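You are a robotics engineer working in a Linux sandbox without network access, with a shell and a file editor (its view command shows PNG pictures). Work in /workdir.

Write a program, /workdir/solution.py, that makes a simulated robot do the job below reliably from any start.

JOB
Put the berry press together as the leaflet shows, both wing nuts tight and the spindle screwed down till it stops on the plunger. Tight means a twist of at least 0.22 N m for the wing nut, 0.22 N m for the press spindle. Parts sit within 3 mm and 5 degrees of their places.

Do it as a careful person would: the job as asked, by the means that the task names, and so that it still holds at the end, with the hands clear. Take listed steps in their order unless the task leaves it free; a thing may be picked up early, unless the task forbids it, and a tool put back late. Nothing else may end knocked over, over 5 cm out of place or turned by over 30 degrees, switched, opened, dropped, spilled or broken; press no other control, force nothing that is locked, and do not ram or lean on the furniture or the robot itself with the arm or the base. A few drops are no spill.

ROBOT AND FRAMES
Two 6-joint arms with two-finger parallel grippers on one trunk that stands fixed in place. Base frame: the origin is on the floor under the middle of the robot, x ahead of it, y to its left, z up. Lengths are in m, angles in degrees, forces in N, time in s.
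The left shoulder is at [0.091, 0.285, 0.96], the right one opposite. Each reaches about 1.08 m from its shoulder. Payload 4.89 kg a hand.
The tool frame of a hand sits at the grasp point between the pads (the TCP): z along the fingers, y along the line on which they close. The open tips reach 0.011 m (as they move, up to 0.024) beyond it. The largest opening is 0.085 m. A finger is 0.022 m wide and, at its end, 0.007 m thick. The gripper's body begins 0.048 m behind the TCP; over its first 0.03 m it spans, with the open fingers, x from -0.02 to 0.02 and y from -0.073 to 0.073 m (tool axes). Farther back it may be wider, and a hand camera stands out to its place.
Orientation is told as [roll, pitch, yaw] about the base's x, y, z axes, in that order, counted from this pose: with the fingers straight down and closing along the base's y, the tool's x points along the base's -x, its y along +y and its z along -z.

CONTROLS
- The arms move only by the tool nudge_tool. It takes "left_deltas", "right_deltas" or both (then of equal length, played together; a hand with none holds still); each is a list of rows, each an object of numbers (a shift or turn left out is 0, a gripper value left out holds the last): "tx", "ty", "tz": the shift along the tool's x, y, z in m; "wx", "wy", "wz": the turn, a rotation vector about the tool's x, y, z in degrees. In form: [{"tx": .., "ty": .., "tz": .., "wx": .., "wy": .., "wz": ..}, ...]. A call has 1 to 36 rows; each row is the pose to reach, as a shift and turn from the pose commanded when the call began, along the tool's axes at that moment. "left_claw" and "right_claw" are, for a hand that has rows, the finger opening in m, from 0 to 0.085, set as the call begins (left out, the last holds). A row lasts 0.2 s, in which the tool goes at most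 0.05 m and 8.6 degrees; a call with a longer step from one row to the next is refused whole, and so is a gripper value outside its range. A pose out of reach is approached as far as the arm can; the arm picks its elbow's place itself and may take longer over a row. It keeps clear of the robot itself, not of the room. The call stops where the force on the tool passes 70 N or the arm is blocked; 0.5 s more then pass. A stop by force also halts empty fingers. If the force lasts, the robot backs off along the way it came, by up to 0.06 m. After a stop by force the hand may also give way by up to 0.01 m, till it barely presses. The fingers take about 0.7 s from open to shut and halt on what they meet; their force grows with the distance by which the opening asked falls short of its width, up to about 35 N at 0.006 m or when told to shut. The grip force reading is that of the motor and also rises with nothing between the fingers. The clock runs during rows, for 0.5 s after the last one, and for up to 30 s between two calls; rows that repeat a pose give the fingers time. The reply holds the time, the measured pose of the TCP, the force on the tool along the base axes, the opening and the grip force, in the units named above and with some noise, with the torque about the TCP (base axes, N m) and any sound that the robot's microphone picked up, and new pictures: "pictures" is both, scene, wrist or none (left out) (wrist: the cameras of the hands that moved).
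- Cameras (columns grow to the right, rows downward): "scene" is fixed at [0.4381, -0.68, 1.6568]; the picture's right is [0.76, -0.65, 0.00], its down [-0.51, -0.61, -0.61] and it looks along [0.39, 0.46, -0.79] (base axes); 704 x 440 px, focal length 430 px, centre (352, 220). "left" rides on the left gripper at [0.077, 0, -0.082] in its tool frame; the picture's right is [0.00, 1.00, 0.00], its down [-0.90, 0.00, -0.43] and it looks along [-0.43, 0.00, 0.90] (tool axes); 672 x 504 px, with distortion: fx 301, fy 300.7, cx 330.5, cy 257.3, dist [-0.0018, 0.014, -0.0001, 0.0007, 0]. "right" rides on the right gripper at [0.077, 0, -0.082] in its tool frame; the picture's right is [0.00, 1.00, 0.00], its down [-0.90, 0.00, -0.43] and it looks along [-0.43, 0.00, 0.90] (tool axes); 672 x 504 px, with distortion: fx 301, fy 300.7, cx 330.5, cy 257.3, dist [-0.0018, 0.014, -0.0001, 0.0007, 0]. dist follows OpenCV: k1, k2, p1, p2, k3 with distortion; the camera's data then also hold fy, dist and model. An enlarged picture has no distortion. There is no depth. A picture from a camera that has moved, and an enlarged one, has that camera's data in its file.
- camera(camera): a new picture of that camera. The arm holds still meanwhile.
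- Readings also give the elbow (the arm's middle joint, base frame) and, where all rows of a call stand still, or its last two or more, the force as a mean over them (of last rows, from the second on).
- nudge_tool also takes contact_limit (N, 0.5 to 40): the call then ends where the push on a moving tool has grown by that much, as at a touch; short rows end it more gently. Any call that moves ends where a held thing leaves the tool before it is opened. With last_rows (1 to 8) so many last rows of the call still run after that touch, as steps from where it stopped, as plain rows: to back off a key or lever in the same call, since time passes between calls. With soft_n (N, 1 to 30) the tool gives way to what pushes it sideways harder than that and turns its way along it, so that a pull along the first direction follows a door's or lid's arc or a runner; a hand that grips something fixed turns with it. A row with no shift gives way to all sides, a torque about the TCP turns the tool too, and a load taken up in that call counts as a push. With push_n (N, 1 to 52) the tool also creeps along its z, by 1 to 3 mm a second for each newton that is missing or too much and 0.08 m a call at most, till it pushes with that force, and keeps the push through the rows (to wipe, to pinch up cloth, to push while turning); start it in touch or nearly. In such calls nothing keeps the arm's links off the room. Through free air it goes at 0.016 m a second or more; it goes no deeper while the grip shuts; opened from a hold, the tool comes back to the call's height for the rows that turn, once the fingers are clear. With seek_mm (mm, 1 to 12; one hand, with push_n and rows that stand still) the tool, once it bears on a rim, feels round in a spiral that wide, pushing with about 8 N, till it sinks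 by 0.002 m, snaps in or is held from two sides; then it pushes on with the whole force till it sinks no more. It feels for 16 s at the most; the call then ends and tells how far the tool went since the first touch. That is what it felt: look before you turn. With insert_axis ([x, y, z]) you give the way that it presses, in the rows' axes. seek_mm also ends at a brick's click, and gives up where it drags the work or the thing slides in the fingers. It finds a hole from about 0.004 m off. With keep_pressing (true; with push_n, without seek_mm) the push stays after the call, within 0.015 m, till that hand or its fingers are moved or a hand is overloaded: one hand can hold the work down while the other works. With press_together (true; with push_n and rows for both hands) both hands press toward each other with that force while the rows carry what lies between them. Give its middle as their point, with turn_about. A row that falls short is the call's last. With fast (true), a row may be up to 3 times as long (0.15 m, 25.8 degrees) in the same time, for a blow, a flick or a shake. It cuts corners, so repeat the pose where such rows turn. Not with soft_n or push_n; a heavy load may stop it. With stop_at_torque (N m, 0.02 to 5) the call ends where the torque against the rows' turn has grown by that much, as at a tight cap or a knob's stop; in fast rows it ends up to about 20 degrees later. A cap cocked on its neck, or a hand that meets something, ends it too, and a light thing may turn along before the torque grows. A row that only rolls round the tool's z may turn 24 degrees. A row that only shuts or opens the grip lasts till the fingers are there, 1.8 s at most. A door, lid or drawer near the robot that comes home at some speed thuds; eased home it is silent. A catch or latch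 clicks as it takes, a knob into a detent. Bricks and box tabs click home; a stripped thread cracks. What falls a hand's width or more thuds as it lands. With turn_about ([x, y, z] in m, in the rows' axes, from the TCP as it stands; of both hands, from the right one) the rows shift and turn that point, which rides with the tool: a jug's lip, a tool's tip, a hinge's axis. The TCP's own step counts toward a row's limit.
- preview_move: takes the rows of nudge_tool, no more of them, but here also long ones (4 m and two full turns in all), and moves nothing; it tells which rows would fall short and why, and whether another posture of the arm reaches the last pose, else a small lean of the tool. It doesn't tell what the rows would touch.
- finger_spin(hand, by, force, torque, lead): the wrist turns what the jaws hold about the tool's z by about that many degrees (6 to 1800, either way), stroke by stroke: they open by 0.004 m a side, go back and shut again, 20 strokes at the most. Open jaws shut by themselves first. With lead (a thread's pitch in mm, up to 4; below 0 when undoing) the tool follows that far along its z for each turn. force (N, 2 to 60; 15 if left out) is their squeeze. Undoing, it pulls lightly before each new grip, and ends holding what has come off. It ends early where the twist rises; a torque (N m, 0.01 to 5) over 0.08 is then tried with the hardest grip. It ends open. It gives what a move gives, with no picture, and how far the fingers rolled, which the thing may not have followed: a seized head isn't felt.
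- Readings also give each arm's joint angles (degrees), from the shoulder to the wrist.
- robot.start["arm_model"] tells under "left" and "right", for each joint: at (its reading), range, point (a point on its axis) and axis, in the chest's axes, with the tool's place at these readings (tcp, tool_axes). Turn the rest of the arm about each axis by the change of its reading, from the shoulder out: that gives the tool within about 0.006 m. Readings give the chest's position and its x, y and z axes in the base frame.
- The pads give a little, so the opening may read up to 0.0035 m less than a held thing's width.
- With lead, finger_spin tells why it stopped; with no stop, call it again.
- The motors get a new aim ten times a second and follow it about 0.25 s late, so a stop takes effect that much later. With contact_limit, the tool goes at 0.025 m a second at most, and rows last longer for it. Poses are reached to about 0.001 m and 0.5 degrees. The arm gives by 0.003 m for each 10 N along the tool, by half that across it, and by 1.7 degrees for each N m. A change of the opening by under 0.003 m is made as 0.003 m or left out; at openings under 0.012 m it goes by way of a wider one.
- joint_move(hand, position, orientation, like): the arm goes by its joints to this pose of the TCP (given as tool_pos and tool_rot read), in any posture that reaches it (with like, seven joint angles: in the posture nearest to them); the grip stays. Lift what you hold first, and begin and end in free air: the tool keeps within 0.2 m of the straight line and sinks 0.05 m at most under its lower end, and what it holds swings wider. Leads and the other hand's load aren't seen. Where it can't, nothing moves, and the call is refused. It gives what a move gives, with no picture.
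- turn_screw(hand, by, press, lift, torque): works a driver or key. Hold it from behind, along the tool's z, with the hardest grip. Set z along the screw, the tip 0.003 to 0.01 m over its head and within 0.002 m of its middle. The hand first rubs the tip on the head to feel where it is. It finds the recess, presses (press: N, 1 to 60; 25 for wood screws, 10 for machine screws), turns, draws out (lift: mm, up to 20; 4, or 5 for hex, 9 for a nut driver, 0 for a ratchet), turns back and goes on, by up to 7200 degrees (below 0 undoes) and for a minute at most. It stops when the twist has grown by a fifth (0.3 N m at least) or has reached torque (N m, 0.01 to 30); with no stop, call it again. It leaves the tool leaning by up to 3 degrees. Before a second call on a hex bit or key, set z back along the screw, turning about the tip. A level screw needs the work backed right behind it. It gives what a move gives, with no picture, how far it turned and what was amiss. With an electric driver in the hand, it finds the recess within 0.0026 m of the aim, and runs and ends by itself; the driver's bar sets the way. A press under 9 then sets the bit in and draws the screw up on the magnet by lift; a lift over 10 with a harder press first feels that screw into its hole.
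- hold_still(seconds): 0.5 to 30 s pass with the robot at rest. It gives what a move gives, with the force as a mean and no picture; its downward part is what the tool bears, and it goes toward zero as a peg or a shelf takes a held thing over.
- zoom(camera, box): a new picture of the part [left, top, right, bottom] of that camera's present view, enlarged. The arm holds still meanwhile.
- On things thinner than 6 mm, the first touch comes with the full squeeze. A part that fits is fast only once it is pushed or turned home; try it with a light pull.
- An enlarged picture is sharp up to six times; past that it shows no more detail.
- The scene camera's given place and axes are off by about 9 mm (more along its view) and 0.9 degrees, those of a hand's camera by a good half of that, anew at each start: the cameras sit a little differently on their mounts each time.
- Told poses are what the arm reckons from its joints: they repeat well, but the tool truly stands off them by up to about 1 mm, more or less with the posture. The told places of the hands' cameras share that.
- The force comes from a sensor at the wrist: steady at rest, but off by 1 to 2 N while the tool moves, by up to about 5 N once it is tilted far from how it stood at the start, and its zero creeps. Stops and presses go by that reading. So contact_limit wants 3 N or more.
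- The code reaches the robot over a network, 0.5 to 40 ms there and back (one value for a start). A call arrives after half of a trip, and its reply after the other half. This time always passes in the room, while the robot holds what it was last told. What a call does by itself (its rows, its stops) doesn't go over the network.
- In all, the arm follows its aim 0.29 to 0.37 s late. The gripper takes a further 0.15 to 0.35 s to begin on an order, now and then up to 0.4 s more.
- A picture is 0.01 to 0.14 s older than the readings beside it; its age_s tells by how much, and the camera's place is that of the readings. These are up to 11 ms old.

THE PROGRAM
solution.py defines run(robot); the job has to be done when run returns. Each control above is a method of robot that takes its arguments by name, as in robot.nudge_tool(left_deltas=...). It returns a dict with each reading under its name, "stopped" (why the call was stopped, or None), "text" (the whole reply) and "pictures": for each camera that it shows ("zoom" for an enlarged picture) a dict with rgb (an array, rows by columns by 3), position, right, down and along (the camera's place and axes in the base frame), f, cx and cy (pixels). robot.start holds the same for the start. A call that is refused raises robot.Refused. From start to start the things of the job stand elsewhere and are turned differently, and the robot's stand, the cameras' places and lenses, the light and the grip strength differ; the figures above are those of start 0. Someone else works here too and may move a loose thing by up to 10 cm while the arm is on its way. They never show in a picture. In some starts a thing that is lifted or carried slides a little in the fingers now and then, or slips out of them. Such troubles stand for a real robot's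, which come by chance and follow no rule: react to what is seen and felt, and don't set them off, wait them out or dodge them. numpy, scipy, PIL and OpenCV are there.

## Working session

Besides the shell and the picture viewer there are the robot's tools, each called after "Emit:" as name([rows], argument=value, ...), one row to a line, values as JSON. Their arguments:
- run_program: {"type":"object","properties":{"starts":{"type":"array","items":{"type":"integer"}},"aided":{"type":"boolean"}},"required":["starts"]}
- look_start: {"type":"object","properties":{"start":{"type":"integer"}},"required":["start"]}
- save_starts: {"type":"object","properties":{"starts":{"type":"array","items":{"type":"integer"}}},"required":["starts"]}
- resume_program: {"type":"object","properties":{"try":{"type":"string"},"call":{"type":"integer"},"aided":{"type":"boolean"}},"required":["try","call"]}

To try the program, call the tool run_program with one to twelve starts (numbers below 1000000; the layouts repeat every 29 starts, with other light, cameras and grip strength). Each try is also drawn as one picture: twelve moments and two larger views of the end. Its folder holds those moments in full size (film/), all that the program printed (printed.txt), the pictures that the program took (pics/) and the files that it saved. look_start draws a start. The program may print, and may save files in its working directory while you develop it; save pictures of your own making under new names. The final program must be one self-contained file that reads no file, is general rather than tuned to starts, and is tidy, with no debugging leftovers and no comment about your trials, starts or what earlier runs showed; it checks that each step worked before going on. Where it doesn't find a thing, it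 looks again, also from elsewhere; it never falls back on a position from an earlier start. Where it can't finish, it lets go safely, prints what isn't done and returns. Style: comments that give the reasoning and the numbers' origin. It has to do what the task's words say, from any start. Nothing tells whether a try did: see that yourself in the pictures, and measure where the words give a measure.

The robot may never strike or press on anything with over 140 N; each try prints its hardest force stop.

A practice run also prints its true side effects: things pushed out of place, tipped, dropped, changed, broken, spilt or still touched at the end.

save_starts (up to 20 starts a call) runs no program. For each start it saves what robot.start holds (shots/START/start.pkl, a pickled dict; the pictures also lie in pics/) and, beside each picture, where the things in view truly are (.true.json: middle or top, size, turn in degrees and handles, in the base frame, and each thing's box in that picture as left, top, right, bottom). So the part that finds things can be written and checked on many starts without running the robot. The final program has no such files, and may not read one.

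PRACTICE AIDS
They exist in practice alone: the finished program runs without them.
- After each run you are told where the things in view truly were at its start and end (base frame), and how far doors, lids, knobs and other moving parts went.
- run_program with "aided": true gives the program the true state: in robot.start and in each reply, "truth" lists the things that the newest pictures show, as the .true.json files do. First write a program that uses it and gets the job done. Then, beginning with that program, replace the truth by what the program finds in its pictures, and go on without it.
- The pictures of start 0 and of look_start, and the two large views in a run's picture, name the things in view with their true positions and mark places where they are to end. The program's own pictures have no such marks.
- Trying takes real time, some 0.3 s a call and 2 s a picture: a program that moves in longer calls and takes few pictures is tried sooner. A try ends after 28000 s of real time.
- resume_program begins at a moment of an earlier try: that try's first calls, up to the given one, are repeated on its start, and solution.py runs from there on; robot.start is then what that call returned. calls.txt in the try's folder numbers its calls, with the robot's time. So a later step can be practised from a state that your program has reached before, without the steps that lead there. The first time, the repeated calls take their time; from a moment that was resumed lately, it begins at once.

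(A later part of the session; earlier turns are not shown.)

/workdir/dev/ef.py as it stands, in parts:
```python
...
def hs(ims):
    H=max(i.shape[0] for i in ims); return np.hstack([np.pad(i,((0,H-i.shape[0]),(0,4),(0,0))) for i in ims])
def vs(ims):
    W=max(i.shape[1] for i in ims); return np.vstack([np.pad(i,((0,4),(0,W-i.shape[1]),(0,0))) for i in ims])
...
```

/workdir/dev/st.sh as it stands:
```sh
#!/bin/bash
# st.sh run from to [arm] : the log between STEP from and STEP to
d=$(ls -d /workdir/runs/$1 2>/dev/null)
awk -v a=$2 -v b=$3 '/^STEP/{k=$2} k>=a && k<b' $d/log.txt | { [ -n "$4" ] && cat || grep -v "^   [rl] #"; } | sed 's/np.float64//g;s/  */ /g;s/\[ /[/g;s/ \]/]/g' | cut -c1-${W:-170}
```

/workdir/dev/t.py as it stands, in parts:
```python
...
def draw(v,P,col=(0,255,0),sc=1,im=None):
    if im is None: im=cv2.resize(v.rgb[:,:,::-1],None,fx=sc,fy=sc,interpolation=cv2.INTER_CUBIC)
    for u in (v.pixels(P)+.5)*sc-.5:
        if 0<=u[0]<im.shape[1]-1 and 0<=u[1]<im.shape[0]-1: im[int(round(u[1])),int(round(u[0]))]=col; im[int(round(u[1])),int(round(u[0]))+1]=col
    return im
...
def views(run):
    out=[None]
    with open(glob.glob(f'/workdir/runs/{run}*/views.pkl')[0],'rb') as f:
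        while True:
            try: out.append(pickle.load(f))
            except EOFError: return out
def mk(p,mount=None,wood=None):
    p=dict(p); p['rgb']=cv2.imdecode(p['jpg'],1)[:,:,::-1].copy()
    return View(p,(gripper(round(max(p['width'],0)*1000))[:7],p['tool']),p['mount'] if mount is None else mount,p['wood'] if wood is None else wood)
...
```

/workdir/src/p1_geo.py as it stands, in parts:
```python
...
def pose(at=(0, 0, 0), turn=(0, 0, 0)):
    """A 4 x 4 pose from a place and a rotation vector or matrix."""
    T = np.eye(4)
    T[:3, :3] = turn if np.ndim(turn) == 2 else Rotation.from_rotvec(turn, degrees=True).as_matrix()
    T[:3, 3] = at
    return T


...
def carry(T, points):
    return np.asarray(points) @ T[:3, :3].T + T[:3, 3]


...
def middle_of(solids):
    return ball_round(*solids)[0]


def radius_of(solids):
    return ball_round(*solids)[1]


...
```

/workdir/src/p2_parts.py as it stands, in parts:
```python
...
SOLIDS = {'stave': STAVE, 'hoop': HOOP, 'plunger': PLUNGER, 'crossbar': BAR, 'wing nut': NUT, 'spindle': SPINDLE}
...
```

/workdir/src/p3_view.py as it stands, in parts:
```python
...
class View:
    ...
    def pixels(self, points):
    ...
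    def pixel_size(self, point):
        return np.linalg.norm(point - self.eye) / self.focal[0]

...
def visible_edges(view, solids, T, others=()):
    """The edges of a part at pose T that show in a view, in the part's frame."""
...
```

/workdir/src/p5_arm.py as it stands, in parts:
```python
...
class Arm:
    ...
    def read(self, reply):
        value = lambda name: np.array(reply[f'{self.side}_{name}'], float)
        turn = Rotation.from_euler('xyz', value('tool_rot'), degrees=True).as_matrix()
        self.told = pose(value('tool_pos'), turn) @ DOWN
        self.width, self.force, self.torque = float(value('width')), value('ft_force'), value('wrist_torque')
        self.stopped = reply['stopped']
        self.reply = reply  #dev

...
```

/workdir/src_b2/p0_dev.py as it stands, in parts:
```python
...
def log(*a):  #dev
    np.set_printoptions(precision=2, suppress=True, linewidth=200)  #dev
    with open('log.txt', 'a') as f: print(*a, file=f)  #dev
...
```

```bash
cd /workdir; cat > dev/qs.py <<'EOF'
import sys,glob,re,collections
Q=collections.defaultdict(list)
for a in sys.argv[1:]:
  for f in glob.glob(f'/workdir/runs/{a}*/log.txt'):
    last=''
    for l in open(f):
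        l=l.replace('np.float64','')
        if l.startswith('   ') : continue
        m=re.match(r'(refit|sight|in hand|inspect) ([a-z ]+?)( \d+)+ ',l)
        if m:
            t=l.split(']')[-1].replace('(','').replace(')','').split()
            try:
                q=float(t[0]) if m[1]=='sight' else max(map(float,t)) if m[1]=='in hand' else float(t[-1])
                Q[(m[2],m[1]+('2' if m[1]=='in hand' and len(t)>1 else ' after' if last.startswith('short') and m[1]=='refit' else ''))].append(q)
            except ValueError: Q[(m[2],'hidden')].append(0)
        last=l
for k in sorted(Q):
    v=sorted(Q[k]); print(k,len(v),'low',v[:10],'median',v[len(v)//2])
EOF
python dev/qs.py 028; cat dev/sv.py; grep -h "^TAKE.*crossbar\|^TRANSFER.*crossbar" runs/02[568]*/log.txt | sed 's/  */ /g' | cut -c1-160
```

```text
('crossbar', 'in hand') 8 low [0.29, 0.34, 0.35, 0.54, 0.82, 0.84, 0.85, 0.85] median 0.82
('crossbar', 'in hand2') 10 low [0.4, 0.41, 0.44, 0.45, 0.49, 0.57, 0.65, 0.83, 0.86, 0.87] median 0.57
('crossbar', 'inspect') 7 low [0.39, 0.46, 0.48, 0.49, 0.58, 0.59, 0.73] median 0.49
('crossbar', 'refit') 17 low [0.3, 0.32, 0.33, 0.35, 0.49, 0.51, 0.59, 0.64, 0.66, 0.66] median 0.66
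('crossbar', 'refit after') 4 low [0.37, 0.73, 0.78, 0.87] median 0.78
('crossbar', 'sight') 8 low [0.78, 0.79, 0.81, 0.82, 0.83, 0.84, 0.84, 0.85] median 0.83
('hoop', 'in hand') 4 low [0.91, 0.97, 0.99, 0.99] median 0.99
('hoop', 'in hand2') 4 low [0.96, 0.97, 0.97, 0.99] median 0.97
('hoop', 'refit') 4 low [0.93, 0.98, 0.99, 1.0] median 0.99
('hoop', 'refit after') 4 low [0.94, 0.96, 0.97, 0.98] median 0.97
('hoop', 'sight') 8 low [1.0, 1.0, 1.0, 1.0, 1.0, 1.0, 1.0, 1.0] median 1.0
('plunger', 'in hand') 4 low [0.78, 0.88, 0.89, 0.93] median 0.89
('plunger', 'in hand2') 4 low [0.83, 0.87, 0.89, 0.91] median 0.89
('plunger', 'refit') 4 low [0.71, 0.83, 0.83, 0.92] median 0.83
('plunger', 'refit after') 4 low [0.82, 0.86, 0.87, 0.9] median 0.87
('plunger', 'sight') 8 low [0.7, 0.71, 0.81, 0.81, 0.82, 0.85, 0.92, 0.92] median 0.82
('post', 'refit') 27 low [0.26, 0.27, 0.33, 0.33, 0.35, 0.35, 0.36, 0.37, 0.39, 0.39] median 0.42
('spindle', 'in hand') 3 low [0.7, 0.75, 0.77] median 0.75
('spindle', 'in hand2') 3 low [0.69, 0.74, 0.76] median 0.74
('spindle', 'inspect') 10 low [0.24, 0.29, 0.3, 0.36, 0.46, 0.47, 0.48, 0.49, 0.52, 0.65] median 0.47
('spindle', 'refit') 30 low [0.5, 0.59, 0.6, 0.61, 0.61, 0.63, 0.64, 0.64, 0.64, 0.65] median 0.69
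('spindle', 'refit after') 3 low [0.47, 0.69, 0.71] median 0.69
('spindle', 'sight') 15 low [0.64, 0.66, 0.68, 0.71, 0.72, 0.72, 0.73, 0.73, 0.74, 0.74] median 0.73
('stave', 'hidden') 1 low [0] median 0
('stave', 'in hand') 61 low [0.64, 0.65, 0.66, 0.66, 0.68, 0.69, 0.69, 0.69, 0.7, 0.72] median 0.89
('stave', 'in hand2') 61 low [0.0, 0.0, 0.0, 0.7, 0.71, 0.72, 0.74, 0.76, 0.79, 0.81] median 0.95
('stave', 'refit') 61 low [0.72, 0.76, 0.78, 0.79, 0.8, 0.83, 0.85, 0.86, 0.88, 0.89] median 0.96
('stave', 'refit after') 60 low [0.9, 0.92, 0.92, 0.92, 0.92, 0.93, 0.93, 0.93, 0.94, 0.94] median 0.97
('wing nut', 'in hand') 27 low [0.18, 0.25, 0.29, 0.34, 0.35, 0.43, 0.5, 0.5, 0.52, 0.53] median 0.71
('wing nut', 'in hand2') 30 low [0.24, 0.41, 0.41, 0.42, 0.45, 0.45, 0.48, 0.52, 0.54, 0.56] median 0.66
('wing nut', 'inspect') 13 low [0.02, 0.16, 0.16, 0.18, 0.49, 0.52, 0.55, 0.56, 0.71, 0.74] median 0.55
('wing nut', 'refit') 111 low [0.32, 0.39, 0.41, 0.41, 0.42, 0.45, 0.45, 0.45, 0.49, 0.52] median 0.75
('wing nut', 'refit after') 22 low [0.18, 0.29, 0.33, 0.35, 0.38, 0.38, 0.4, 0.42, 0.42, 0.47] median 0.58
('wing nut', 'sight') 49 low [0.32, 0.36, 0.36, 0.39, 0.4, 0.41, 0.41, 0.44, 0.46, 0.47] median 0.63
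# sv.py run cols scale n n n
exec(open('/workdir/dev/t.py').read())
P=views(sys.argv[1]); cols=int(sys.argv[2]); sc=float(sys.argv[3]); ims=[]
for n in sys.argv[4:]:
    im=cv2.resize(cv2.imdecode(P[int(n)]['jpg'],1),None,fx=sc,fy=sc,interpolation=cv2.INTER_AREA); cv2.putText(im,n,(4,16),0,.6,(0,255,255),2); ims.append(im)
cv2.imwrite('/workdir/v/a.png',vs([hs(ims[i:i+cols]) for i in range(0,len(ims),cols)]))
TRANSFER right crossbar [ 905.9 -476.2 738.7 0. 0. 99.2] -> [ 759.4 -107.9 919.1 -0. -0. -112.8] grip [ 0. -0. 26.1 -180. 0. 0. ]
TRANSFER right crossbar [ 853.2 -581.4 739.6 0. 0. 85.1] -> [ 813.7 -208.3 920.1 0. 0. -89.9] grip [ 0. -0. 26.1 -180. 0. 0. ]
TRANSFER right crossbar [ 875.2 -623.9 739.5 0. 0. 102.2] -> [ 780.5 -196.7 920.1 0. 0. -23.1] grip [ -0. 0. 26.1 0. 180. 0. ]
TAKE right crossbar [ 906.1 -476.2 738.8 0. 0. 99.3] -> [ 760.1 -108.1 919.4 0. 0. 67.5] grip [ 0. 0. 39.3 142.8 109.6 -0. ] 0.038
TAKE right crossbar [ 908.1 -484.2 740. -0.9 0.9 -74.1] -> [ 760.1 -108.1 919.4 -0. -0. -112.4] grip [ -0. -0. 39.3 -109.6 142.8 0. ] 0.038
TAKE right crossbar [ 908.8 -488.4 740.6 1.5 1.7 112.6] -> [ 760.1 -108.1 919.4 0. 0. 67.7] grip [ 0. 0. 39.3 155.9 90. -0. ] 0.038
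TAKE right crossbar [ 881.3 -609.5 739.5 0. 0. 31.5] -> [ 804.9 -176.8 920. 0. 0. 92.9] grip [ -0. 0. 26.1 0. 180. 0. ] 0.04
TAKE right crossbar [ 926.4 -643.2 738.7 0. 0. 38. ] -> [ 773. -204.9 919.2 0. 0. 2.2] grip [ -0. 0. 26.1 0. 180. 0. ] 0.04
TAKE right crossbar [ 875. -623.8 738.9 0. 0. 102.2] -> [ 779.2 -196.8 919.5 0. 0. 157.1] grip [ 0. -0. 26.1 -180. 0. 0. ] 0.04
TAKE right crossbar [ 806.3 -518.3 740.6 -1.2 1.1 -66.5] -> [ 779.2 -196.8 919.5 0. 0. -22.9] grip [ -0. 0. 26.1 0. 180. 0. ] 0.04
TAKE right crossbar [ 804.3 -516.5 742.3 -5.3 3.6 -66.5] -> [ 779.2 -196.8 919.5 0. 0. -22.9] grip [ -0. 0. 26.1 0. 180. 0. ] 0.04
TAKE right crossbar [ 818.4 -595.7 740.7 -0.5 0.6 -66.4] -> [ 779.2 -196.8 919.5 0. 0. -22.9] grip [ -0. 0. 26.1 0. 180. 0. ] 0.04
```

```bash
cd /workdir; python dev/sv.py 028_start0 3 0.7 132 133 134 152 178 179
```

```text
(no output)
```

View /workdir/v/a.png

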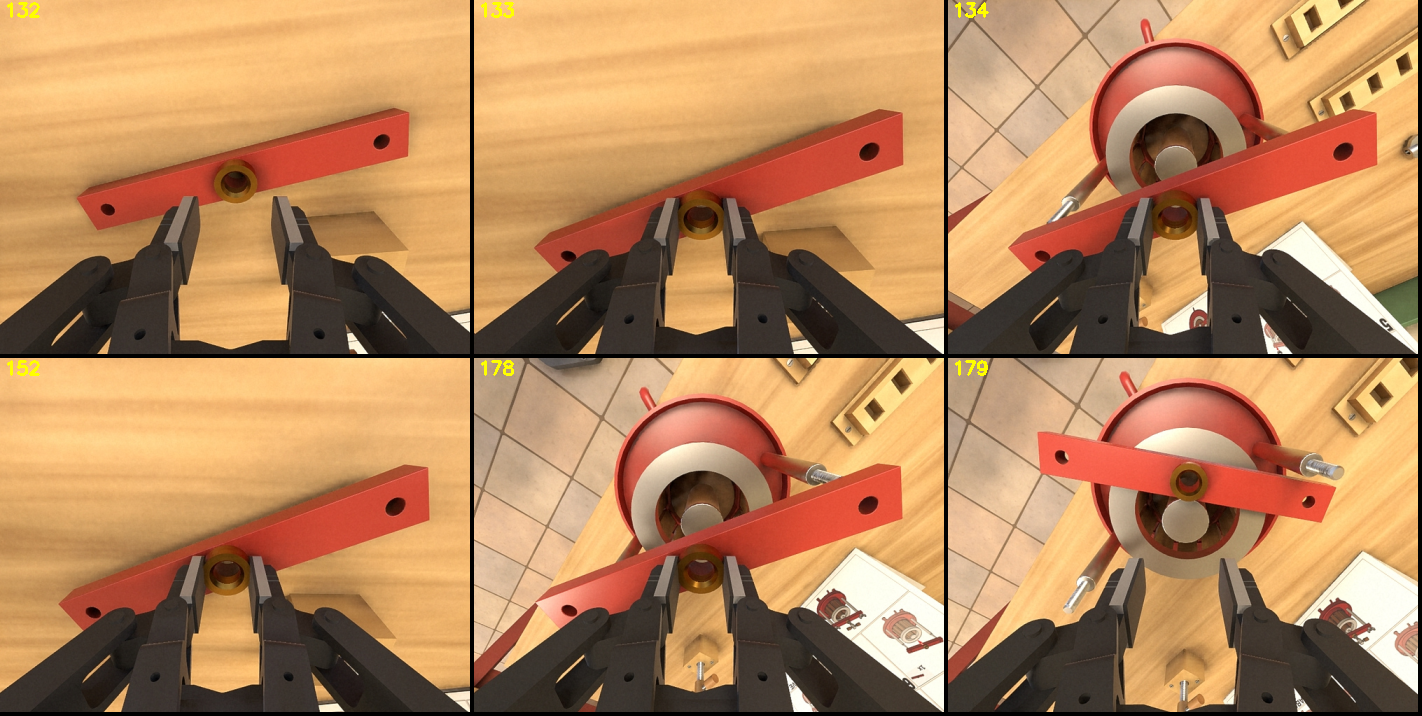

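```bash
cd /workdir; W=150 dev/st.sh 028_start7 15 16 | grep -v "^ way" | awk '/^short/{s=s" "$2; next} {if(s) print "short" s; s=""; print}'; W=150 dev/st.sh 028_start1 16 18 | grep -v "^ way\|^twist\|^STROKE\|crossing" | awk '/^short/{s=s" "$2; next} {if(s) print "short" s; s=""; print}' | head -90
```

```text
STEP 15 call 335 real 727
sight crossbar 113 [874. -624.] [875. -623.8 738.9 0. 0. 102.2] from last [-1. -0.] 0.78 1.0
TAKE right crossbar [875. -623.8 738.9 0. 0. 102.2] -> [779.2 -196.8 919.5 0. 0. 157.1] grip [0. -0. 26.1 -180. 0. 0.] 0.04
refit crossbar 114 [874.7 -623.5 738.9 0. 0. 102.3] moved [-0.3 0.3 0.] 0.66
in hand crossbar 115 [-0.2 -0.2 1.3 -0. -0.2 -0.] 0.82
MISHAP the crossbar 0 call 348 the right arm was stopped: stopped in row 14 (right hand): the held thing left the tool; the commanded pose is now the 
pan 116 [780.5 -197. 737.8 0. 0. -23.1] moved [1.3 -0.2 -1.8] 0.37
pan 116 [780.5 -197. 737.8 0. 0. -23.1] moved [1.3 -0.2 -1.8] 0.37
hunt crossbar 119 6 (0.15, array([779.2, -196.8, 919.5])) (0.57, array([803.6, -494.3, 758.9])) (-0.25, array([690.3, -230. , 998.2])) (-0.26, array([
inspect crossbar 125 6 [803.6 -494.3 758.9] [806.3 -518.3 740.6 -1.2 1.1 -66.5] tilt 2 0.46
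inspect crossbar 131 6 [779.2 -196.8 919.5] [830.9 -277.2 800.3 10.9 1.4 -170.2] tilt 7 0.39
TAKE right crossbar [806.3 -518.3 740.6 -1.2 1.1 -66.5] -> [779.2 -196.8 919.5 0. 0. -22.9] grip [-0. 0. 26.1 0. 180. 0.] 0.04
refit crossbar 137 [805. -515.7 740.5 -1.2 1.1 -66.5] moved [-1.3 2.6 -0.1] 0.51
in hand crossbar 138 [0.9 0.2 0.5 -0.1 -0.7 -0.1] 0.54
in hand crossbar 139 [0.3 0.3 2.3 1. 1.1 0.2] 0.53 0.57 0.57 0.54 0.51
short 30.2 30.3 30.1 30.1 29.8 29.9 29.9 30.0 29.8 29.7 29.8 28.9 29.8
MISHAP the crossbar 1 call 449 the crossbar would not go into its place 
in hand crossbar 140 [-0.1 -0.1 0.3 0.5 0.5 -0.1] 0.65 0.6 0.53 0.5 0.49
short -2.3
pan 141 [780.6 -197.1 737.9 0. 0. -23.3] moved [1.4 -0.3 -1.6] 0.37
pan 141 [780.6 -197.1 737.9 0. 0. -23.3] moved [1.4 -0.3 -1.6] 0.37
sight spindle 145 [980. -500.] [981.2 -500.8 747.9 0. 0. 90.] from last [-1. 1.] 0.82 0.84
sight wing nut 0 147 [1020. 182.] [1022.4 168.3 748.6 2.4 -122.9 -130.3] from last [-2. 2.] 0.68 0.99
sight wing nut 1 149 [806. 26.] [817.4 19.6 748.7 44.4 -91.1 -80.3] from last [-1. 2.] 0.55 0.99
hunt crossbar 150 6 (0.15, array([805. , -515.7, 740.5])) (0.39, array([803.4, -516.3, 742.3])) (-0.41, array([776.4, -407.9, 153.1])) (-0.41, array([
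inspect crossbar 156 6 [803.4 -516.3 742.3] [804.3 -516.5 742.3 -5.3 3.6 -66.5] tilt 6 0.49
inspect crossbar 162 6 [805. -515.7 740.5] [805.4 -516.1 741.1 -1. 0.9 -66.5] tilt 1 0.48
TAKE right crossbar [804.3 -516.5 742.3 -5.3 3.6 -66.5] -> [779.2 -196.8 919.5 0. 0. -22.9] grip [-0. 0. 26.1 0. 180. 0.] 0.04
refit crossbar 168 [803.2 -514.7 742.4 -5.3 3.5 -65.7] moved [-1.1 1.8 0.1] 0.3
MISHAP the crossbar 2 call 515 the crossbar is no longer there 
pan 169 [779.7 -196.8 738.4 0. 0. -22.7] moved [0.6 -0. -1.1] 0.36
pan 169 [779.7 -196.8 738.4 0. 0. -22.7] moved [0.6 -0. -1.1] 0.36
hunt crossbar 172 6 (0.15, array([805. , -515.7, 740.5])) (0.64, array([817. , -603.9, 748.4])) (-0.41, array([782.7, -451.9, 140.7])) (-0.41, array([
inspect crossbar 178 6 [817. -603.9 748.4] [818.4 -595.7 740.7 -0.5 0.6 -66.4] tilt 1 0.73
TAKE right crossbar [818.4 -595.7 740.7 -0.5 0.6 -66.4] -> [779.2 -196.8 919.5 0. 0. -22.9] grip [-0. 0. 26.1 0. 180. 0.] 0.04
refit crossbar 184 [818.2 -595.1 739.9 -0.5 0.6 -66.3] moved [-0.2 0.6 -0.9] 0.64
in hand crossbar 185 [-0.3 0.2 1.8 -0.3 -0.5 -0.] 0.85
in hand crossbar 186 [-0.2 -0.3 -0.2 -0.5 0.1 -0.1] 0.82 0.83 0.63 0.57 0.49
short -1.3
refit crossbar 187 [779.3 -196.8 918.5 -0.5 -0.3 -22.9] moved [0.1 0. -1.] 0.78
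STEP 16 call 361 real 768
sight wing nut 0 117 [966. 80.] [963.2 93.3 748.9 90.8 -3.4 24.7] from last [0. -2.] 0.47 0.99
TAKE left wing nut 0 [963.2 93.3 748.9 90.8 -3.4 24.7] -> [678.5 -31.9 749.1 76.8 -48.3 -22.4] grip [2.8 16.6 14.3 39.2 95. -116.5] 0.0443
refit wing nut 0 118 [962.8 93.9 748.8 90.8 -3.7 24.3] moved [-0.4 0.7 -0.] 0.52
in hand wing nut 0 119 [-0.1 -0.3 0.1 0.1 0.1 -0.1] 0.25
in hand wing nut 0 120 [0.1 -0.2 2.8 0.6 0. -0.] 0.22 0.24 0.22 0.13 0.15
short -0.3
refit wing nut 0 121 [680.7 -33.2 749.1 78.2 -48.1 -21.9] moved [2.2 -1.3 -0.] 0.18
sight wing nut 0 123 [660. -38.] [671.1 -29.5 748.9 93.2 -30. -51.8] from last [-10. 2.] 0.36 0.99
sight wing nut 0 125 [660. -40.] [671.6 -31.3 749.1 72.8 -54.5 -29.9] from last [-10. -0.] 0.74 0.99
TAKE right wing nut 0 [671.6 -31.3 749.1 72.8 -54.5 -29.9] -> [670. -340. 740. -0. -0. -120.] grip [4.8 14.9 21.5 77. -105.6 39.7] 0.054
refit wing nut 0 126 [669.1 -32.2 748.9 72.1 -55.6 -31.1] moved [-2.5 -0.9 -0.2] 0.52
MISHAP the first wing nut 0 call 399 the wing nut is not in the fingers 
pan 127 [808.2 -177.1 739.4 0. 0. -87.] moved [3.3 -0.3 -0.5] 0.39
pan 127 [808.2 -177.1 739.4 0. 0. -87.] moved [3.3 -0.3 -0.5] 0.39
sight wing nut 0 131 [686. -30.] [690.9 -17.4 748.8 87.2 -31.7 -2.1] from last [27. 8.] 0.57 0.99
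TAKE right wing nut 0 [690.9 -17.4 748.8 87.2 -31.7 -2.1] -> [668.2 -328.4 750.2 93.2 -8.1 21.] grip [5.2 15.4 10.9 -18.7 -114.1 119.9] 0.0315
refit wing nut 0 132 [691.3 -17. 748.8 87.2 -31.8 -2.2] moved [0.4 0.5 -0.] 0.39
in hand wing nut 0 133 [-0.2 -0.8 0. 0.6 0.1 -0.5] 0.29
in hand wing nut 0 134 [-0.4 -0.2 2.5 1.3 -0.7 -0.3] 0.34 0.37 0.41 0.14 0.15
short -2.5
refit wing nut 0 135 [667.6 -328. 750.2 94.1 -8.7 20.9] moved [-0.6 0.4 0.1] 0.33
sight wing nut 0 137 [672. -342.] [670.1 -328. 749.1 86.6 20.3 -8.] from last [3. -2.] 0.76 0.99
TAKE right wing nut 0 [670.1 -328. 749.1 86.6 20.3 -8.] -> [670. -350. 740. 0. 0. 60.] grip [-4.8 14.6 21.7 76.9 106.3 -39.1] 0.054
refit wing nut 0 138 [670.7 -327.5 749. 86.5 20.9 -7.4] moved [0.6 0.5 -0.] 0.6
in hand wing nut 0 139 [-0. -0.2 0.3 0.1 0.1 0.4] 0.72
in hand wing nut 0 140 [0. 0.1 0.3 -0.2 0.2 0.1] 0.7 0.65 0.36 0.38 0.31
short -0.3
refit wing nut 0 141 [667.9 -348.8 739.4 -0. 0.3 58.7] moved [-2.1 1.2 -0.6] 0.71
sight wing nut 0 143 [668. -350.] [669.3 -349.3 739.8 -0.8 1. 61.1] from last [0. -1.] 0.82 0.99
refit post 144 [810.8 -273.6 741.4 -0.1 -0.1 -87.4] moved [1.1 0.1 1.5] 0.77
refit post 145 [810.6 -273.8 741.6 0.1 -0.2 -87.5] moved [-0.2 -0.2 0.2] 0.82
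TAKE right wing nut 0 [669.3 -349.3 739.8 -0.8 1. 61.1] -> [811.1 -273.5 942. 0. 0. 90.] grip [-0. 0. 26.9 0. 180. 0.] 0.03
refit wing nut 0 146 [668.7 -350.3 739.8 -0.8 1. 61.3] moved [-0.6 -1. -0.] 0.86
in hand wing nut 0 147 [0.8 0.6 0.1 -0.2 -0.3 -0.1] 0.92
in hand wing nut 0 148 [-0.1 -0. -0.4 0.7 0.2 -0.5] 0.54 0.39 0.4 0.42 0.38
short 9.0 9.2 0.8
refit wing nut 0 149 [813.7 -271. 942.2 0. 0.1 67.4] moved [3.9 2.5 -0.6] 0.38
refit wing nut 0 150 [812.5 -267.4 942. 0.1 0.1 74.4] moved [-1.2 3.6 -0.2] 0.32
MISHAP the first wing nut 1 call 479 the wing nut is not where it should be 
pan 151 [808.1 -176.9 739.6 0. 0. -87.3] moved [3.2 -0.1 -0.4] 0.41
pan 151 [808.1 -176.9 739.6 0. 0. -87.3] moved [3.2 -0.1 -0.4] 0.41
sight spindle 155 [930. -450.] [930.7 -449.8 748.3 0. 0. 89.5] from last [-1. -1.] 0.73 0.92
sight wing nut 1 157 [892. 42.] [878.2 41.5 749.1 72.8 72.7 70.3] from last [2. 0.] 0.68 0.99
hunt wing nut 0 158 6 (0.15, array([809.8, -273.5, 942.8])) (0.3, array([1025.3, -410.3, 778.4])) (0.27, array([1023.8, -384.9, 810.9])) (0.24, array(
inspect wing nut 0 164 6 [1025.3 -410.3 778.4] [1026.1 -401.1 760.8 -0.7 45.2 -42.] tilt 44 0.18
inspect wing nut 0 170 6 [1023.8 -384.9 810.9] [1063.1 -387.1 843.6 -22.5 -85.5 123.] tilt 69 0.16
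inspect wing nut 0 176 6 [1011.1 -379.9 826.4] [1012.5 -368.8 821.4 70.2 34.7 91.6] tilt 69 0.16
inspect wing nut 0 182 6 [809.8 -273.5 942.8] [810.4 -273.3 943.3 -0.2 0.5 -65.9] tilt 1 0.49
TAKE right wing nut 0 [810.4 -273.3 943.3 0. 0. -65.9] -> [810.4 -273.3 943.3 0. 0. -65.9] grip [-0. 0. 26.9 0. 180. 0.] 0.03
refit wing nut 0 188 [810.7 -272.7 943.2 0. 0. -66.7] moved [0.3 0.6 -0.] 0.9
in hand wing nut 0 189 [0.5 0.3 0.2 0.1 0.4 0.1] 0.85
refit wing nut 0 190 [810.8 -272.3 942.6 -0.1 0.2 -66.8] moved [0.1 0.3 -0.4] 0.91
refit wing nut 0 191 [809.5 -273.5 941.8 -0.4 -0. -67.] moved [-1.3 -1.1 -0.8] 0.71
refit wing nut 0 192 [811.5 -274. 939.3 -0.1 0.1 -158.4] moved [1. -0.9 1.1] 0.9
refit wing nut 0 193 [810.7 -272.8 939.1 -0.7 0.1 -158.8] moved [-0.9 1.2 -0.2] 0.79
refit wing nut 0 194 [811.5 -273.9 937.1 0.1 0.3 -159.2] moved [0.4 -0.3 0.8] 0.91
refit wing nut 0 195 [810.9 -272.8 936.6 -0.6 0.3 -159.6] moved [-0.6 1.1 -0.5] 0.73
refit wing nut 0 196 [811.5 -273.9 936.5 0.2 -0. 21.1] moved [0.4 -0.3 0.8] 0.92
refit wing nut 0 197 [810.8 -272.8 935.8 0.2 0.4 20.7] moved [-0.7 1.1 -0.6] 0.74
refit wing nut 0 198 [811.2 -274.2 934.9 0.1 0.1 20.7] moved [0.2 -0.6 0.6] 0.91
refit wing nut 0 199 [811. -272.8 934.4 0.2 0.5 20.4] moved [-0.1 1.4 -0.5] 0.73
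refit wing nut 0 200 [811. -272.5 934.8 -0.1 0.1 -59.] moved [-0. 1. 0.7] 0.89
refit wing nut 0 201 [809.9 -273.5 934.4 -0.6 -0. -59.1] moved [-1.1 -0.9 -0.4] 0.68
refit wing nut 0 202 [810.1 -273.6 934.5 -0.2 -0.1 -91.3] moved [-1. -0.7 0.9] 0.81
refit wing nut 0 203 [810.6 -272.9 935.2 -0.3 0.1 -90.9] moved [0.5 0.8 0.7] 0.87
STEP 17 call 708 real 1988
sight wing nut 1 205 [892. 42.] [878.2 41.5 749.1 73.9 72.7 70.5] from last [2. 0.] 0.61 0.99
TAKE right wing nut 1 [878.2 41.5 749.1 73.9 72.7 70.5] -> [681.7 -349.6 749.9 71.4 -72.6 -63.6] grip [3.7 15.5 6.5 12.6 -49.8 92.3] 0.048299999999999
refit wing nut 1 206 [880.3 40.7 749.2 74.3 72.2 70.] moved [2.1 -0.8 0.] 0.41
in hand wing nut 1 207 [-0.4 1. 0. -0.7 0.4 0.2] 0.52
in hand wing nut 1 208 [0. -0.2 -0.3 0.3 0.7 0.2] 0.48 0.44 0.16 0.19 0.21
short -0.7
refit wing nut 1 209 [681.8 -347. 749.6 67.1 -73.9 -62.9] moved [0.1 2.6 -0.3] 0.35
sight wing nut 1 211 [668. -348.] [682.8 -346.5 748.9 85.4 -58.3 -76.4] from last [-2. -1.] 0.41 0.99
sight wing nut 1 213 [668. -348.] [682. -348. 749. 56.3 -76.3 -55.3] from last [-2. -1.] 0.64 0.99
TAKE right wing nut 1 [682. -348. 749. 56.3 -76.3 -55.3] -> [670. -350. 740. -0. -0. -120.] grip [4.9 15. 21.4 76.6 -105.4 39.8] 0.054
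refit wing nut 1 214 [679.8 -348. 748.8 55.1 -77.5 -56.8] moved [-2.2 0. -0.2] 0.52
MISHAP the second wing nut 0 call 746 the wing nut is not in the fingers 
pan 215 [807.9 -177.6 739.5 -0. -0. -90.8] moved [3. -0.8 -0.4] 0.45
pan 215 [807.9 -177.6 739.5 -0. -0. -90.8] moved [3. -0.8 -0.4] 0.45
sight wing nut 1 219 [728. -378.] [727.5 -366.9 749. 89. 17.5 21.5] from last [60. -30.] 0.32 0.99
sight wing nut 1 221 [730. -380.] [726.6 -368.4 749. 94. 10.7 37.3] from last [62. -32.] 0.36 0.99
sight wing nut 1 223 [730. -376.] [725.7 -364.1 748.9 83.1 31.6 6.7] from last [62. -28.] 0.39 0.99
hunt wing nut 1 224 6 (0.79, array([726.1, -372.7, 751.1])) (-0.32, array([718.2, -381.7, 776.])) (-0.0, array([524.5, -165.6, 750.9]))
inspect wing nut 1 230 6 [726.1 -372.7 751.1] [727.2 -369. 753.4 116.2 35.7 20.8] tilt 120 0.55
TAKE right wing nut 1 [727.2 -369. 753.4 116.2 35.7 20.8] -> [658.3 -400. 749. 69.3 69.3 69.3] grip [0.1 15. 8. 46.6 46.3 -81.2] 0.052000000000000005
refit wing nut 1 236 [727.1 -368.2 753.4 116. 36.6 21.3] moved [-0. 0.8 -0.] 0.85
in hand wing nut 1 237 [0.1 0.8 0.2 0. -0.5 -0.4] 0.94
in hand wing nut 1 238 [-0.1 0.1 0.2 0.1 -0.2 -0.2] 0.92 0.93 0.18 0.22 0.23
```

```bash
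cd /workdir; cat > dev/s.sh <<'EOF'
#!/bin/bash
W=${W:-150} /workdir/dev/st.sh $1 $2 $3 | grep -v "^ way\|^twist\|^STROKE\|crossing" | awk '/^short/{s=s" "$2; next} {if(s) print "short" s; s=""; print}' | sed 's/wing nut/nut/g;s/array//g;s/-0\. /0 /g;s/ 0\. / 0 /g;s/ 0\. / 0 /g'
EOF
chmod +x dev/s.sh; dev/s.sh 028_start7 16 17 | head -62; dev/s.sh 028_start6 16 18 | grep -v "^refit nut" | head -50
```

```text
STEP 16 call 564 real 1366
sight nut 0 189 [1020. 182.] [1022.5 168.3 748.5 2.1 -123.2 -130.4] from last [-2. 2.] 0.77 0.99
TAKE left nut 0 [1022.5 168.3 748.5 2.1 -123.2 -130.4] -> [710.3 -71.7 748.5 2.1 -123.2 -130.4] grip [-0.7 16. 17.1 97.7 -55.3 8.] 0.0443
refit nut 0 190 [1021.3 169.6 748.6 -1.3 123.6 130.8] moved [-1.2 1.3 0.] 0.45
in hand nut 0 191 [0.4 0.5 0 0.4 -0.2 -0.1] 0.5
in hand nut 0 192 [-0.1 0.1 0.5 1.2 -0.5 -0.6] 0.69 0.72 0.24 0.26 0.34
short -0.5
refit nut 0 193 [708.3 -71.3 748.8 4.7 -126.5 -127.2] moved [-2. 0.4 0.3] 0.42
sight nut 0 195 [708. -60.] [709.4 -73.7 748.4 -19.9 119.1 120.5] from last [0. -0.] 0.67 0.99
TAKE right nut 0 [709.4 -73.7 748.4 -19.9 119.1 120.5] -> [720. -400. 739.5 0 0 90.] grip [-4.4 15.1 21.5 78.5 104.5 -40.6] 0.054
refit nut 0 196 [709.9 -73.9 748.4 -20. 119.1 120.5] moved [0.6 -0.2 0.] 0.58
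MISHAP the first nut 0 call 597 the nut could not be lifted 
pan 197 [774.6 -194.9 740.5 0 0 -30.] moved [-4.6 1.9 1.] 0.48
hunt nut 0 200 6 (0.15, ([720. , -400. , 739.5])) (0.57, ([702.8, -69.2, 754.6])) (-0.23, ([723.6, -51.1, 770.9])) (-0.26, ([
inspect nut 0 206 6 [702.8 -69.2 754.6] [709.3 -71.2 748.7 -89.2 -19.6 -8.9] tilt 91 0.52
inspect nut 0 212 6 [720. -400. 739.5] [719.3 -398.4 739.5 0 0 -0.] tilt 0 0.02
TAKE right nut 0 [709.3 -71.2 748.7 -89.2 -19.6 -8.9] -> [720. -390. 739.5 0 0 -90.] grip [5.1 -15.5 21. -109.9 79.7 58.7] 0.054
refit nut 0 218 [709.8 -71.8 748.7 -89.3 -19.3 -9.3] moved [0.5 -0.7 0.] 0.55
in hand nut 0 219 [0.9 -0.5 0.2 0.1 -0.3 0.4] 0.71
in hand nut 0 220 [0 0.1 0.5 0.1 -0.6 0.2] 0.57 0.57 0.32 0.39 0.4
short -0.1
refit nut 0 221 [719.7 -389.2 739.3 0.1 0.3 -92.6] moved [-0.3 0.8 -0.2] 0.61
sight nut 0 223 [720. -388.] [718.6 -389.7 739.2 0.4 -0.1 87.8] from last [0. 1.] 0.81 0.99
refit post 224 [861.2 -239.6 739.3 -0.1 0.1 -30.3] moved [2.6 3.8 -0.2] 0.26
MISHAP the first nut 1 call 668 the post is not where it should be 
pan 225 [780.7 -194.3 739.1 0 0 -24.4] moved [6.1 0.5 -0.4] 0.31
pan 225 [780.7 -194.3 739.1 0 0 -24.4] moved [6.1 0.5 -0.4] 0.31
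sight spindle 229 [980. -500.] [981.1 -500.7 748. 0 0 90.] from last [-1. 1.] 0.8 0.84
sight nut 1 231 [806. 26.] [817.3 19.3 748.7 42.2 -91.7 -80.8] from last [-1. 1.] 0.49 0.99
sight nut 0 233 [720. -390.] [718.8 -389.5 739.3 0.3 -0.1 87.8] from last [1. -0.] 0.81 0.99
sight nut 0 235 [720. -390.] [718.7 -389.6 739.3 0.4 -0.1 87.9] from last [1. -0.] 0.82 0.99
refit post 236 [862.2 -239.6 739.1 0.1 0 -30.3] moved [3.6 3.7 -0.4] 0.36
refit post 237 [864.7 -239.7 739.4 0.1 -0.1 -30.3] moved [2.5 -0.1 0.2] 0.37
TAKE right nut 0 [718.7 -389.6 739.3 0.4 -0.1 87.9] -> [863.7 -239.6 941.5 0 0 -150.] grip [0. 0 26.9 -180. 0 0.] 0.03
refit nut 0 238 [718.3 -389.1 739.2 0.4 -0.1 87.7] moved [-0.4 0.4 -0.] 0.85
in hand nut 0 239 [0.1 -0.2 0 -0.1 0 0.] 0.88
in hand nut 0 240 [0.3 -0.2 0.5 0 0.2 -0.1] 0.83 0.82 0.54 0.52 0.42
short 9.3 9.0 8.9 8.9 8.4 8.5 8.5 8.6 7.7 7.9 7.7 7.7 7.8
MISHAP the first nut 2 call 754 the nut would not go into its place 
in hand nut 0 241 [-0.1 0.1 -0.6 0 -0.7 -0.2] 0.56 0.51 0.43 0.42 0.29
short -0.0
pan 242 [779.9 -195.2 738.5 0 0 -23.5] moved [5.3 -0.3 -1.] 0.32
pan 242 [779.9 -195.2 738.5 0 0 -23.5] moved [5.3 -0.3 -1.] 0.32
hunt nut 0 245 6 (0.15, ([718.3, -389.1, 739.2])) (0.74, ([718.8, -387.3, 745.5])) (-0.66, ([721.6, -387.8, 786.6])) (-0.0, (
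inspect nut 0 251 6 [718.8 -387.3 745.5] [718.3 -389.7 740.1 -0.2 0 -92.1] tilt 0 0.75
refit post 257 [862.2 -239.7 739.4 0.1 -0.1 -30.2] moved [3.6 3.7 -0.1] 0.39
refit post 258 [864.8 -239.9 740. 0.3 0 -30.2] moved [2.5 -0.2 0.6] 0.33
MISHAP the first nut 3 call 796 the post is not where it should be 
pan 259 [777.5 -194.7 739.8 0 0 -24.4] moved [2.9 0.1 0.2] 0.41
pan 259 [777.5 -194.7 739.8 0 0 -24.4] moved [2.9 0.1 0.2] 0.41
hunt nut 0 262 6 (0.15, ([718.3, -389.1, 739.2])) (0.74, ([718.9, -386.2, 744.1])) (-0.58, ([719.1, -391.4, 786.8])) (-0.0, (
inspect nut 0 268 6 [718.9 -386.2 744.1] [718.4 -389.7 740.2 0 0.1 87.9] tilt 0 0.78
refit post 274 [862.2 -239.7 739.3 0.1 -0.1 -30.2] moved [3.6 3.7 -0.2] 0.35
refit post 275 [864.8 -239.8 739.6 0.2 -0.1 -30.3] moved [2.5 -0.1 0.3] 0.42
TAKE right nut 0 [718.4 -389.7 740.2 0 0.1 87.9] -> [863.8 -239.6 941.5 0 0 -150.] grip [0. 0 26.9 -180. 0 0.] 0.03
refit nut 0 276 [718.3 -388.8 740.1 0 0.1 88.] moved [-0.1 0.9 -0.1] 0.83
in hand nut 0 277 [-0.2 -0.1 0.2 0 0.5 0.] 0.89
in hand nut 0 278 [0.1 0.2 0.4 -0.2 0.1 -0.] 0.93 0.89 0.48 0.48 0.44
short 9.7 9.6 9.7 9.6 9.3 9.2 9.5 9.2 9.0 9.1 8.7 8.7 8.7
MISHAP the first nut 4 call 886 the nut would not go into its place 
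in hand nut 0 279 [0.1 -0.5 -0.6 0.1 -0.9 -0.2] 0.7 0.57 0.44 0.38 0.28
short -0.8
STEP 16 call 368 real 784
sight nut 0 117 [800. 88.] [790.1 97.2 748.3 80.9 38.9 40.] from last [0. -2.] 0.59 0.99
TAKE right nut 0 [790.1 97.2 748.3 80.9 38.9 40.] -> [721.9 -368.4 748.1 87.3 -6.6 -7.6] grip [0.4 13.1 16.1 57.3 89. -84.6] 0.048299999999999996
in hand nut 0 119 [0.4 -0.4 0.2 0 0.4 -0.] 0.69
in hand nut 0 120 [-0.6 0.1 1. -0.6 1. 0.1] 0.71 0.79 0.27 0.34 0.2
short -0.6
sight nut 0 123 [724. -386.] [726.6 -371.2 748.2 91.1 7.4 -21.1] from last [0. -6.] 0.66 0.99
TAKE right nut 0 [726.6 -371.2 748.2 91.1 7.4 -21.1] -> [720. -390. 739.2 0 0 60.] grip [-5. 15.3 21.2 76. 104.8 -40.1] 0.054
in hand nut 0 125 [1.1 -1.2 0.1 0 -0.4 0.6] 0.5
in hand nut 0 126 [0. -0.3 -0.3 -0.5 0 0.2] 0.72 0.67 0.34 0.39 0.33
short 0.8
sight nut 0 129 [720. -390.] [720.6 -390.1 738.9 -0.2 0.7 63.3] from last [1. -1.] 0.77 0.99
refit post 130 [676. -208.4 740.5 0.2 -0.3 -178.] moved [-0.1 0.2 1.3] 0.77
refit post 131 [677.2 -208.3 741.3 0.2 -0.3 -178.1] moved [1.2 0.1 0.9] 0.82
TAKE right nut 0 [720.6 -390.1 738.9 -0.2 0.7 63.3] -> [676.6 -208.2 941.2 0 0 0.] grip [0 0 26.9 0 180. 0.] 0.03
in hand nut 0 133 [0.3 -0.9 0.1 0 -0.2 0.] 0.89
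in hand nut 0 134 [-0.4 0.1 0.3 -0.3 -0.1 0.2] 0.78 0.83 0.46 0.45 0.45
short 0.8
STEP 17 call 583 real 1552
sight nut 1 148 [1042. 196.] [1032.2 185.9 748.2 41.2 95.5 100.2] from last [1. 2.] 0.63 0.99
TAKE left nut 1 [1032.2 185.9 748.2 41.2 95.5 100.2] -> [821.1 -3.7 748.1 58.8 -79. -85.5] grip [3.4 17.2 12.7 -27.2 -114.2 107.6] 0.0315
in hand nut 1 150 [0.3 -0.1 0.1 0 0 -0.1] 0.18
in hand nut 1 151 [-0.1 0 7.6 0.3 -0.2 -0.] 0.29 0.37 0.38 0.32 0.41
short -2.8
sight nut 1 154 [802. -2.] [817. -3.8 747.9 63.9 -82.8 -81.] from last [-8. -2.] 0.4 0.99
sight nut 1 156 [802. 0.] [816.8 -4.4 748.3 44.7 -86.9 -70.6] from last [-8. -0.] 0.65 0.99
TAKE right nut 1 [816.8 -4.4 748.3 44.7 -86.9 -70.6] -> [720. -380. 739.2 0 0 -120.] grip [4.6 15. 21.5 77.8 -105.2 40.] 0.054
MISHAP the second nut 0 call 619 the nut is not in the fingers 
pan 158 [773.2 -204.6 738.5 0 0 -177.4] moved [0.2 0.2 -0.6] 0.72
sight nut 1 162 [820. 6.] [831.3 -2.3 748.3 25.2 -100.8 -88.6] from last [17. 6.] 0.66 0.99
TAKE right nut 1 [831.3 -2.3 748.3 25.2 -100.8 -88.6] -> [731.4 -382.9 748.1 47.3 -85.1 -66.9] grip [1.6 14.5 14. 79.5 -43.3 17.3] 0.0443
in hand nut 1 164 [0.8 -0.3 0.2 0.1 0 0.2] 0.69
in hand nut 1 165 [-0.3 0.4 -0.6 -0.3 -0.4 0.5] 0.45 0.26 0.19 0.29 0.26
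short 0.5
sight nut 1 168 [718. -380.] [732.6 -383.6 748.3 45.7 -88.1 -69.3] from last [-3. 0.] 0.71 0.99
TAKE right nut 1 [732.6 -383.6 748.3 45.7 -88.1 -69.3] -> [720. -380. 739.2 0 0 -120.] grip [4.8 15.5 21.1 76.7 -104. 40.9] 0.054
in hand nut 1 170 [0.4 -1.1 0.1 0.3 0.6 0.1] 0.35
in hand nut 1 171 [-0.6 -0.3 0.4 0.4 -0.6 0.2] 0.52 0.56 0.19 0.12 0.14
short 2.6
sight nut 1 174 [722. -378.] [721.2 -381. 738.9 -0.2 0.7 58.9] from last [2. 1.] 0.78 0.99
refit post 175 [870. -203.7 740.6 0.2 -0.3 -177.2] moved [-0.1 -3.5 1.4] 0.76
refit post 176 [871.1 -203.8 741.3 0.2 -0.2 -177.] moved [1.1 0 0.7] 0.76
TAKE right nut 1 [721.2 -381. 738.9 -0.2 0.7 58.9] -> [870.7 -203.4 941.2 0 0 0.] grip [0 0 26.9 0 180. 0.] 0.03
in hand nut 1 178 [0.2 -0.4 0.1 0 -0.1 0.] 0.83
in hand nut 1 179 [-0.1 -0.1 0.4 0.1 0.1 0.] 0.85 0.85 0.44 0.52 0.48
short 8.7 7.9 -0.1
```

```bash
cd /workdir; cat > dev/nv.py <<'EOF'
# nv.py run:n ... : crop of picture with the logged fit drawn
exec(open('/workdir/dev/t.py').read())
import re
def logged(run,n):
    for l in open(f'/workdir/runs/{run}/log.txt'):
        m=re.match(r'(refit|sight) ([a-z ]+?)( \d)? %d '%n,l)
        if m:
            a=[np.array(x.split(),float) for x in re.findall(r'\[([^\]]*)\]',l)]; a=[x for x in a if len(x)==6][0]
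            return m[2],pose(a[:3]/1000,a[3:])
if sys.argv[0].endswith('nv.py'):
  ims=[]; PP={}
  for a in sys.argv[1:]:
    run,n=a.split(':'); n=int(n); P=PP.setdefault(run,None) or PP.__setitem__(run,views(run)) or PP[run]; v=mk(P[n]); k,T=logged(run,n); S=SOLIDS[k]
    c=v.pixels(carry(T,middle_of(S))); r=int(1.25*radius_of(S)/v.pixel_size(T[:3,3]))
    col=[]
    for im in (v.rgb[:,:,::-1].copy(),draw(v,carry(T,visible_edges(v,S,T)[0]))):
        im=cv2.resize(cv2.getRectSubPix(im,(2*r,2*r),tuple(map(float,c))),(300,300)); cv2.putText(im,a[-12:],(4,16),0,.5,(0,255,255),2); col.append(im)
    ims.append(vs(col))
  cv2.imwrite('/workdir/v/a.png',vs([hs(ims[i:i+5]) for i in range(0,len(ims),5)]))
EOF
python dev/nv.py 028_start1:125 028_start1:126 028_start1:213 028_start1:214 028_start1:117 028_start6:156 028_start6:157 028_start7:195 028_start7:196 028_start6:168; for a in "028_start1 399" "028_start1 746" "028_start6 619" "028_start7 597"; do set -- $a; grep -B7 "^MISHAP.*call $2 " runs/$1/log.txt | sed 's/  */ /g' | cut -c1-120 | grep -v "^refit"; done
```

```text
 r #393 t670 [634.6 -56.1 798.4] err [-0.4 0.1 0.7] [-0.1 0.2 -0.1] F [-0.7 0.1 -0.8] Tz -0.050 w 54.4 
 r #395 t671 [641.3 -50.1 781.4] err [-0.1 -0.2 0.2] [ 0.2 -0.2 0.2] F [-0.6 -0.5 -0.9] Tz 0.010 w 54.4 
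 r #396 t672 [651.2 -44.2 765. ] err [ 0.1 -0.5 0.2] [-0.2 0.2 0.2] F [-1.2 -0.7 -0.4] Tz 0.010 w 54.4 {'contact_limit':
 r #397 t674 [651.4 -44.2 763. ] err [ 0.3 -0.5 4.2] [-0.1 0.2 0.2] F [-1.2 -0.6 -0.1] Tz -0.010 w 54.4 {'contact_limit'
 r #398 t675 [650.9 -43.1 764.5] err [-0.2 0.6 -0.3] [ 0.2 -0.1 -0.3] F [-0.7 -0.2 -0.8] Tz 0.000 w 54.4 
 r #399 t676 [651. -43.1 765.9] err [-0. 0.3 1.3] [ 0.2 -0.2 -0.1] F [-0.8 -0.8 1.9] Tz 0.020 w 0.0 c0 
MISHAP the first wing nut 0 call 399 the wing nut is not in the fingers 
 r #740 t1334 [ 637.8 -348.6 797.9] err [0. 0. 0.2] [-0. 0.1 0.2] F [-0.4 -0.2 0.4] Tz 0.010 w 54.1 
 r #742 t1335 [ 646.5 -347.5 780.7] err [-0.5 -0.2 -0.3] [-0.1 0.1 0.1] F [-0.5 -0.8 0.2] Tz 0.060 w 54.1 
 r #743 t1337 [ 658.3 -347.9 764.3] err [-0.1 -0.3 -0.4] [-0.1 0.1 0.1] F [-0.9 -0.5 0.3] Tz 0.020 w 54.1 {'contact_limi
 r #744 t1338 [ 658.2 -348. 762.7] err [-0.2 -0.4 4. ] [-0.1 0.1 0.1] F [-0.5 -0.7 0.8] Tz 0.050 w 54.1 {'contact_limit'
 r #745 t1339 [ 659.2 -347. 764.7] err [0.8 0.6 0.3] [-0.1 0.1 0.1] F [-0.8 -0.4 0.2] Tz 0.010 w 54.1 
 r #746 t1341 [ 658.6 -347.5 765.8] err [-0.2 -0.2 1.2] [ 0. -0.2 0.1] F [-1.4 -0.5 4.6] Tz 0.050 w 0.0 c0 
MISHAP the second wing nut 0 call 746 the wing nut is not in the fingers 
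 r #613 t1040 [775.6 9.2 795.4] err [ 0.8 -0.4 -1.6] [ 0.1 -0. -0.1] F [-1.8 0.6 1.5] Tz 0.010 w 56.4 
 r #615 t1041 [783.4 6.8 780.3] err [ 0.1 -0. -0.1] [0. 0.1 0.2] F [-1.7 0.6 1.9] Tz 0.000 w 56.4 
 r #616 t1043 [793.6 3.1 763.9] err [-0.6 -0.1 -0.1] [0. 0.1 0.2] F [-1.7 0.6 1.9] Tz 0.020 w 56.4 {'contact_limit': 6} 
 r #617 t1044 [793.7 3.2 762.1] err [-0.5 -0. 4.1] [ 0. -0. 0.2] F [-1.8 -0.2 2.5] Tz 0.060 w 56.4 {'contact_limit': 4} 
 r #618 t1046 [794.6 3.3 764. ] err [ 0.4 0.1 -0.2] [0. 0.1 0.2] F [-1.6 0.2 1. ] Tz 0.030 w 56.4 
 r #619 t1047 [793.9 3.5 765.6] err [-0.5 0.2 1.5] [ 0. -0.3 0. ] F [-2.3 -0.5 4.8] Tz 0.030 w 12.0 c0 
MISHAP the second wing nut 0 call 619 the wing nut is not in the fingers 
 r #592 t1122 [707.9 -41.4 780.1] err [-0.4 -0.3 -0.6] [-0.1 0.1 -0.1] F [ 0.8 1.8 -1.4] Tz -0.030 w 54.5 
 r #593 t1124 [708.8 -52.8 764.2] err [-0.1 -0.2 -0.1] [-0.1 0.1 -0.1] F [ 0.8 1.1 -1.3] Tz -0.030 w 54.5 {'contact_limi
 r #594 t1125 [708.9 -52.5 762.5] err [0. 0.1 4.2] [-0.2 -0. -0. ] F [ 0.4 1.5 -0.3] Tz -0.010 w 54.5 {'contact_limit': 
 r #595 t1126 [708.8 -52.5 764. ] err [-0.1 0.1 -0.3] [-0.2 -0. -0. ] F [ 0.7 1.2 -1.9] Tz -0.040 w 54.5 
 r #596 t1128 [708.7 -52.5 764.2] err [-0.1 0. 0.1] [-0.1 -0. -0. ] F [ 0.4 1.6 -2. ] Tz -0.020 w 43.2 c0 
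 r #597 t1130 [708.8 -52.4 784.1] err [-0. 0.1 -0. ] [ 0. -0. -0.] F [ 0.4 1.4 -1.7] Tz -0.020 w 31.2 the held thing lef
MISHAP the first wing nut 0 call 597 the wing nut could not be lifted 
```

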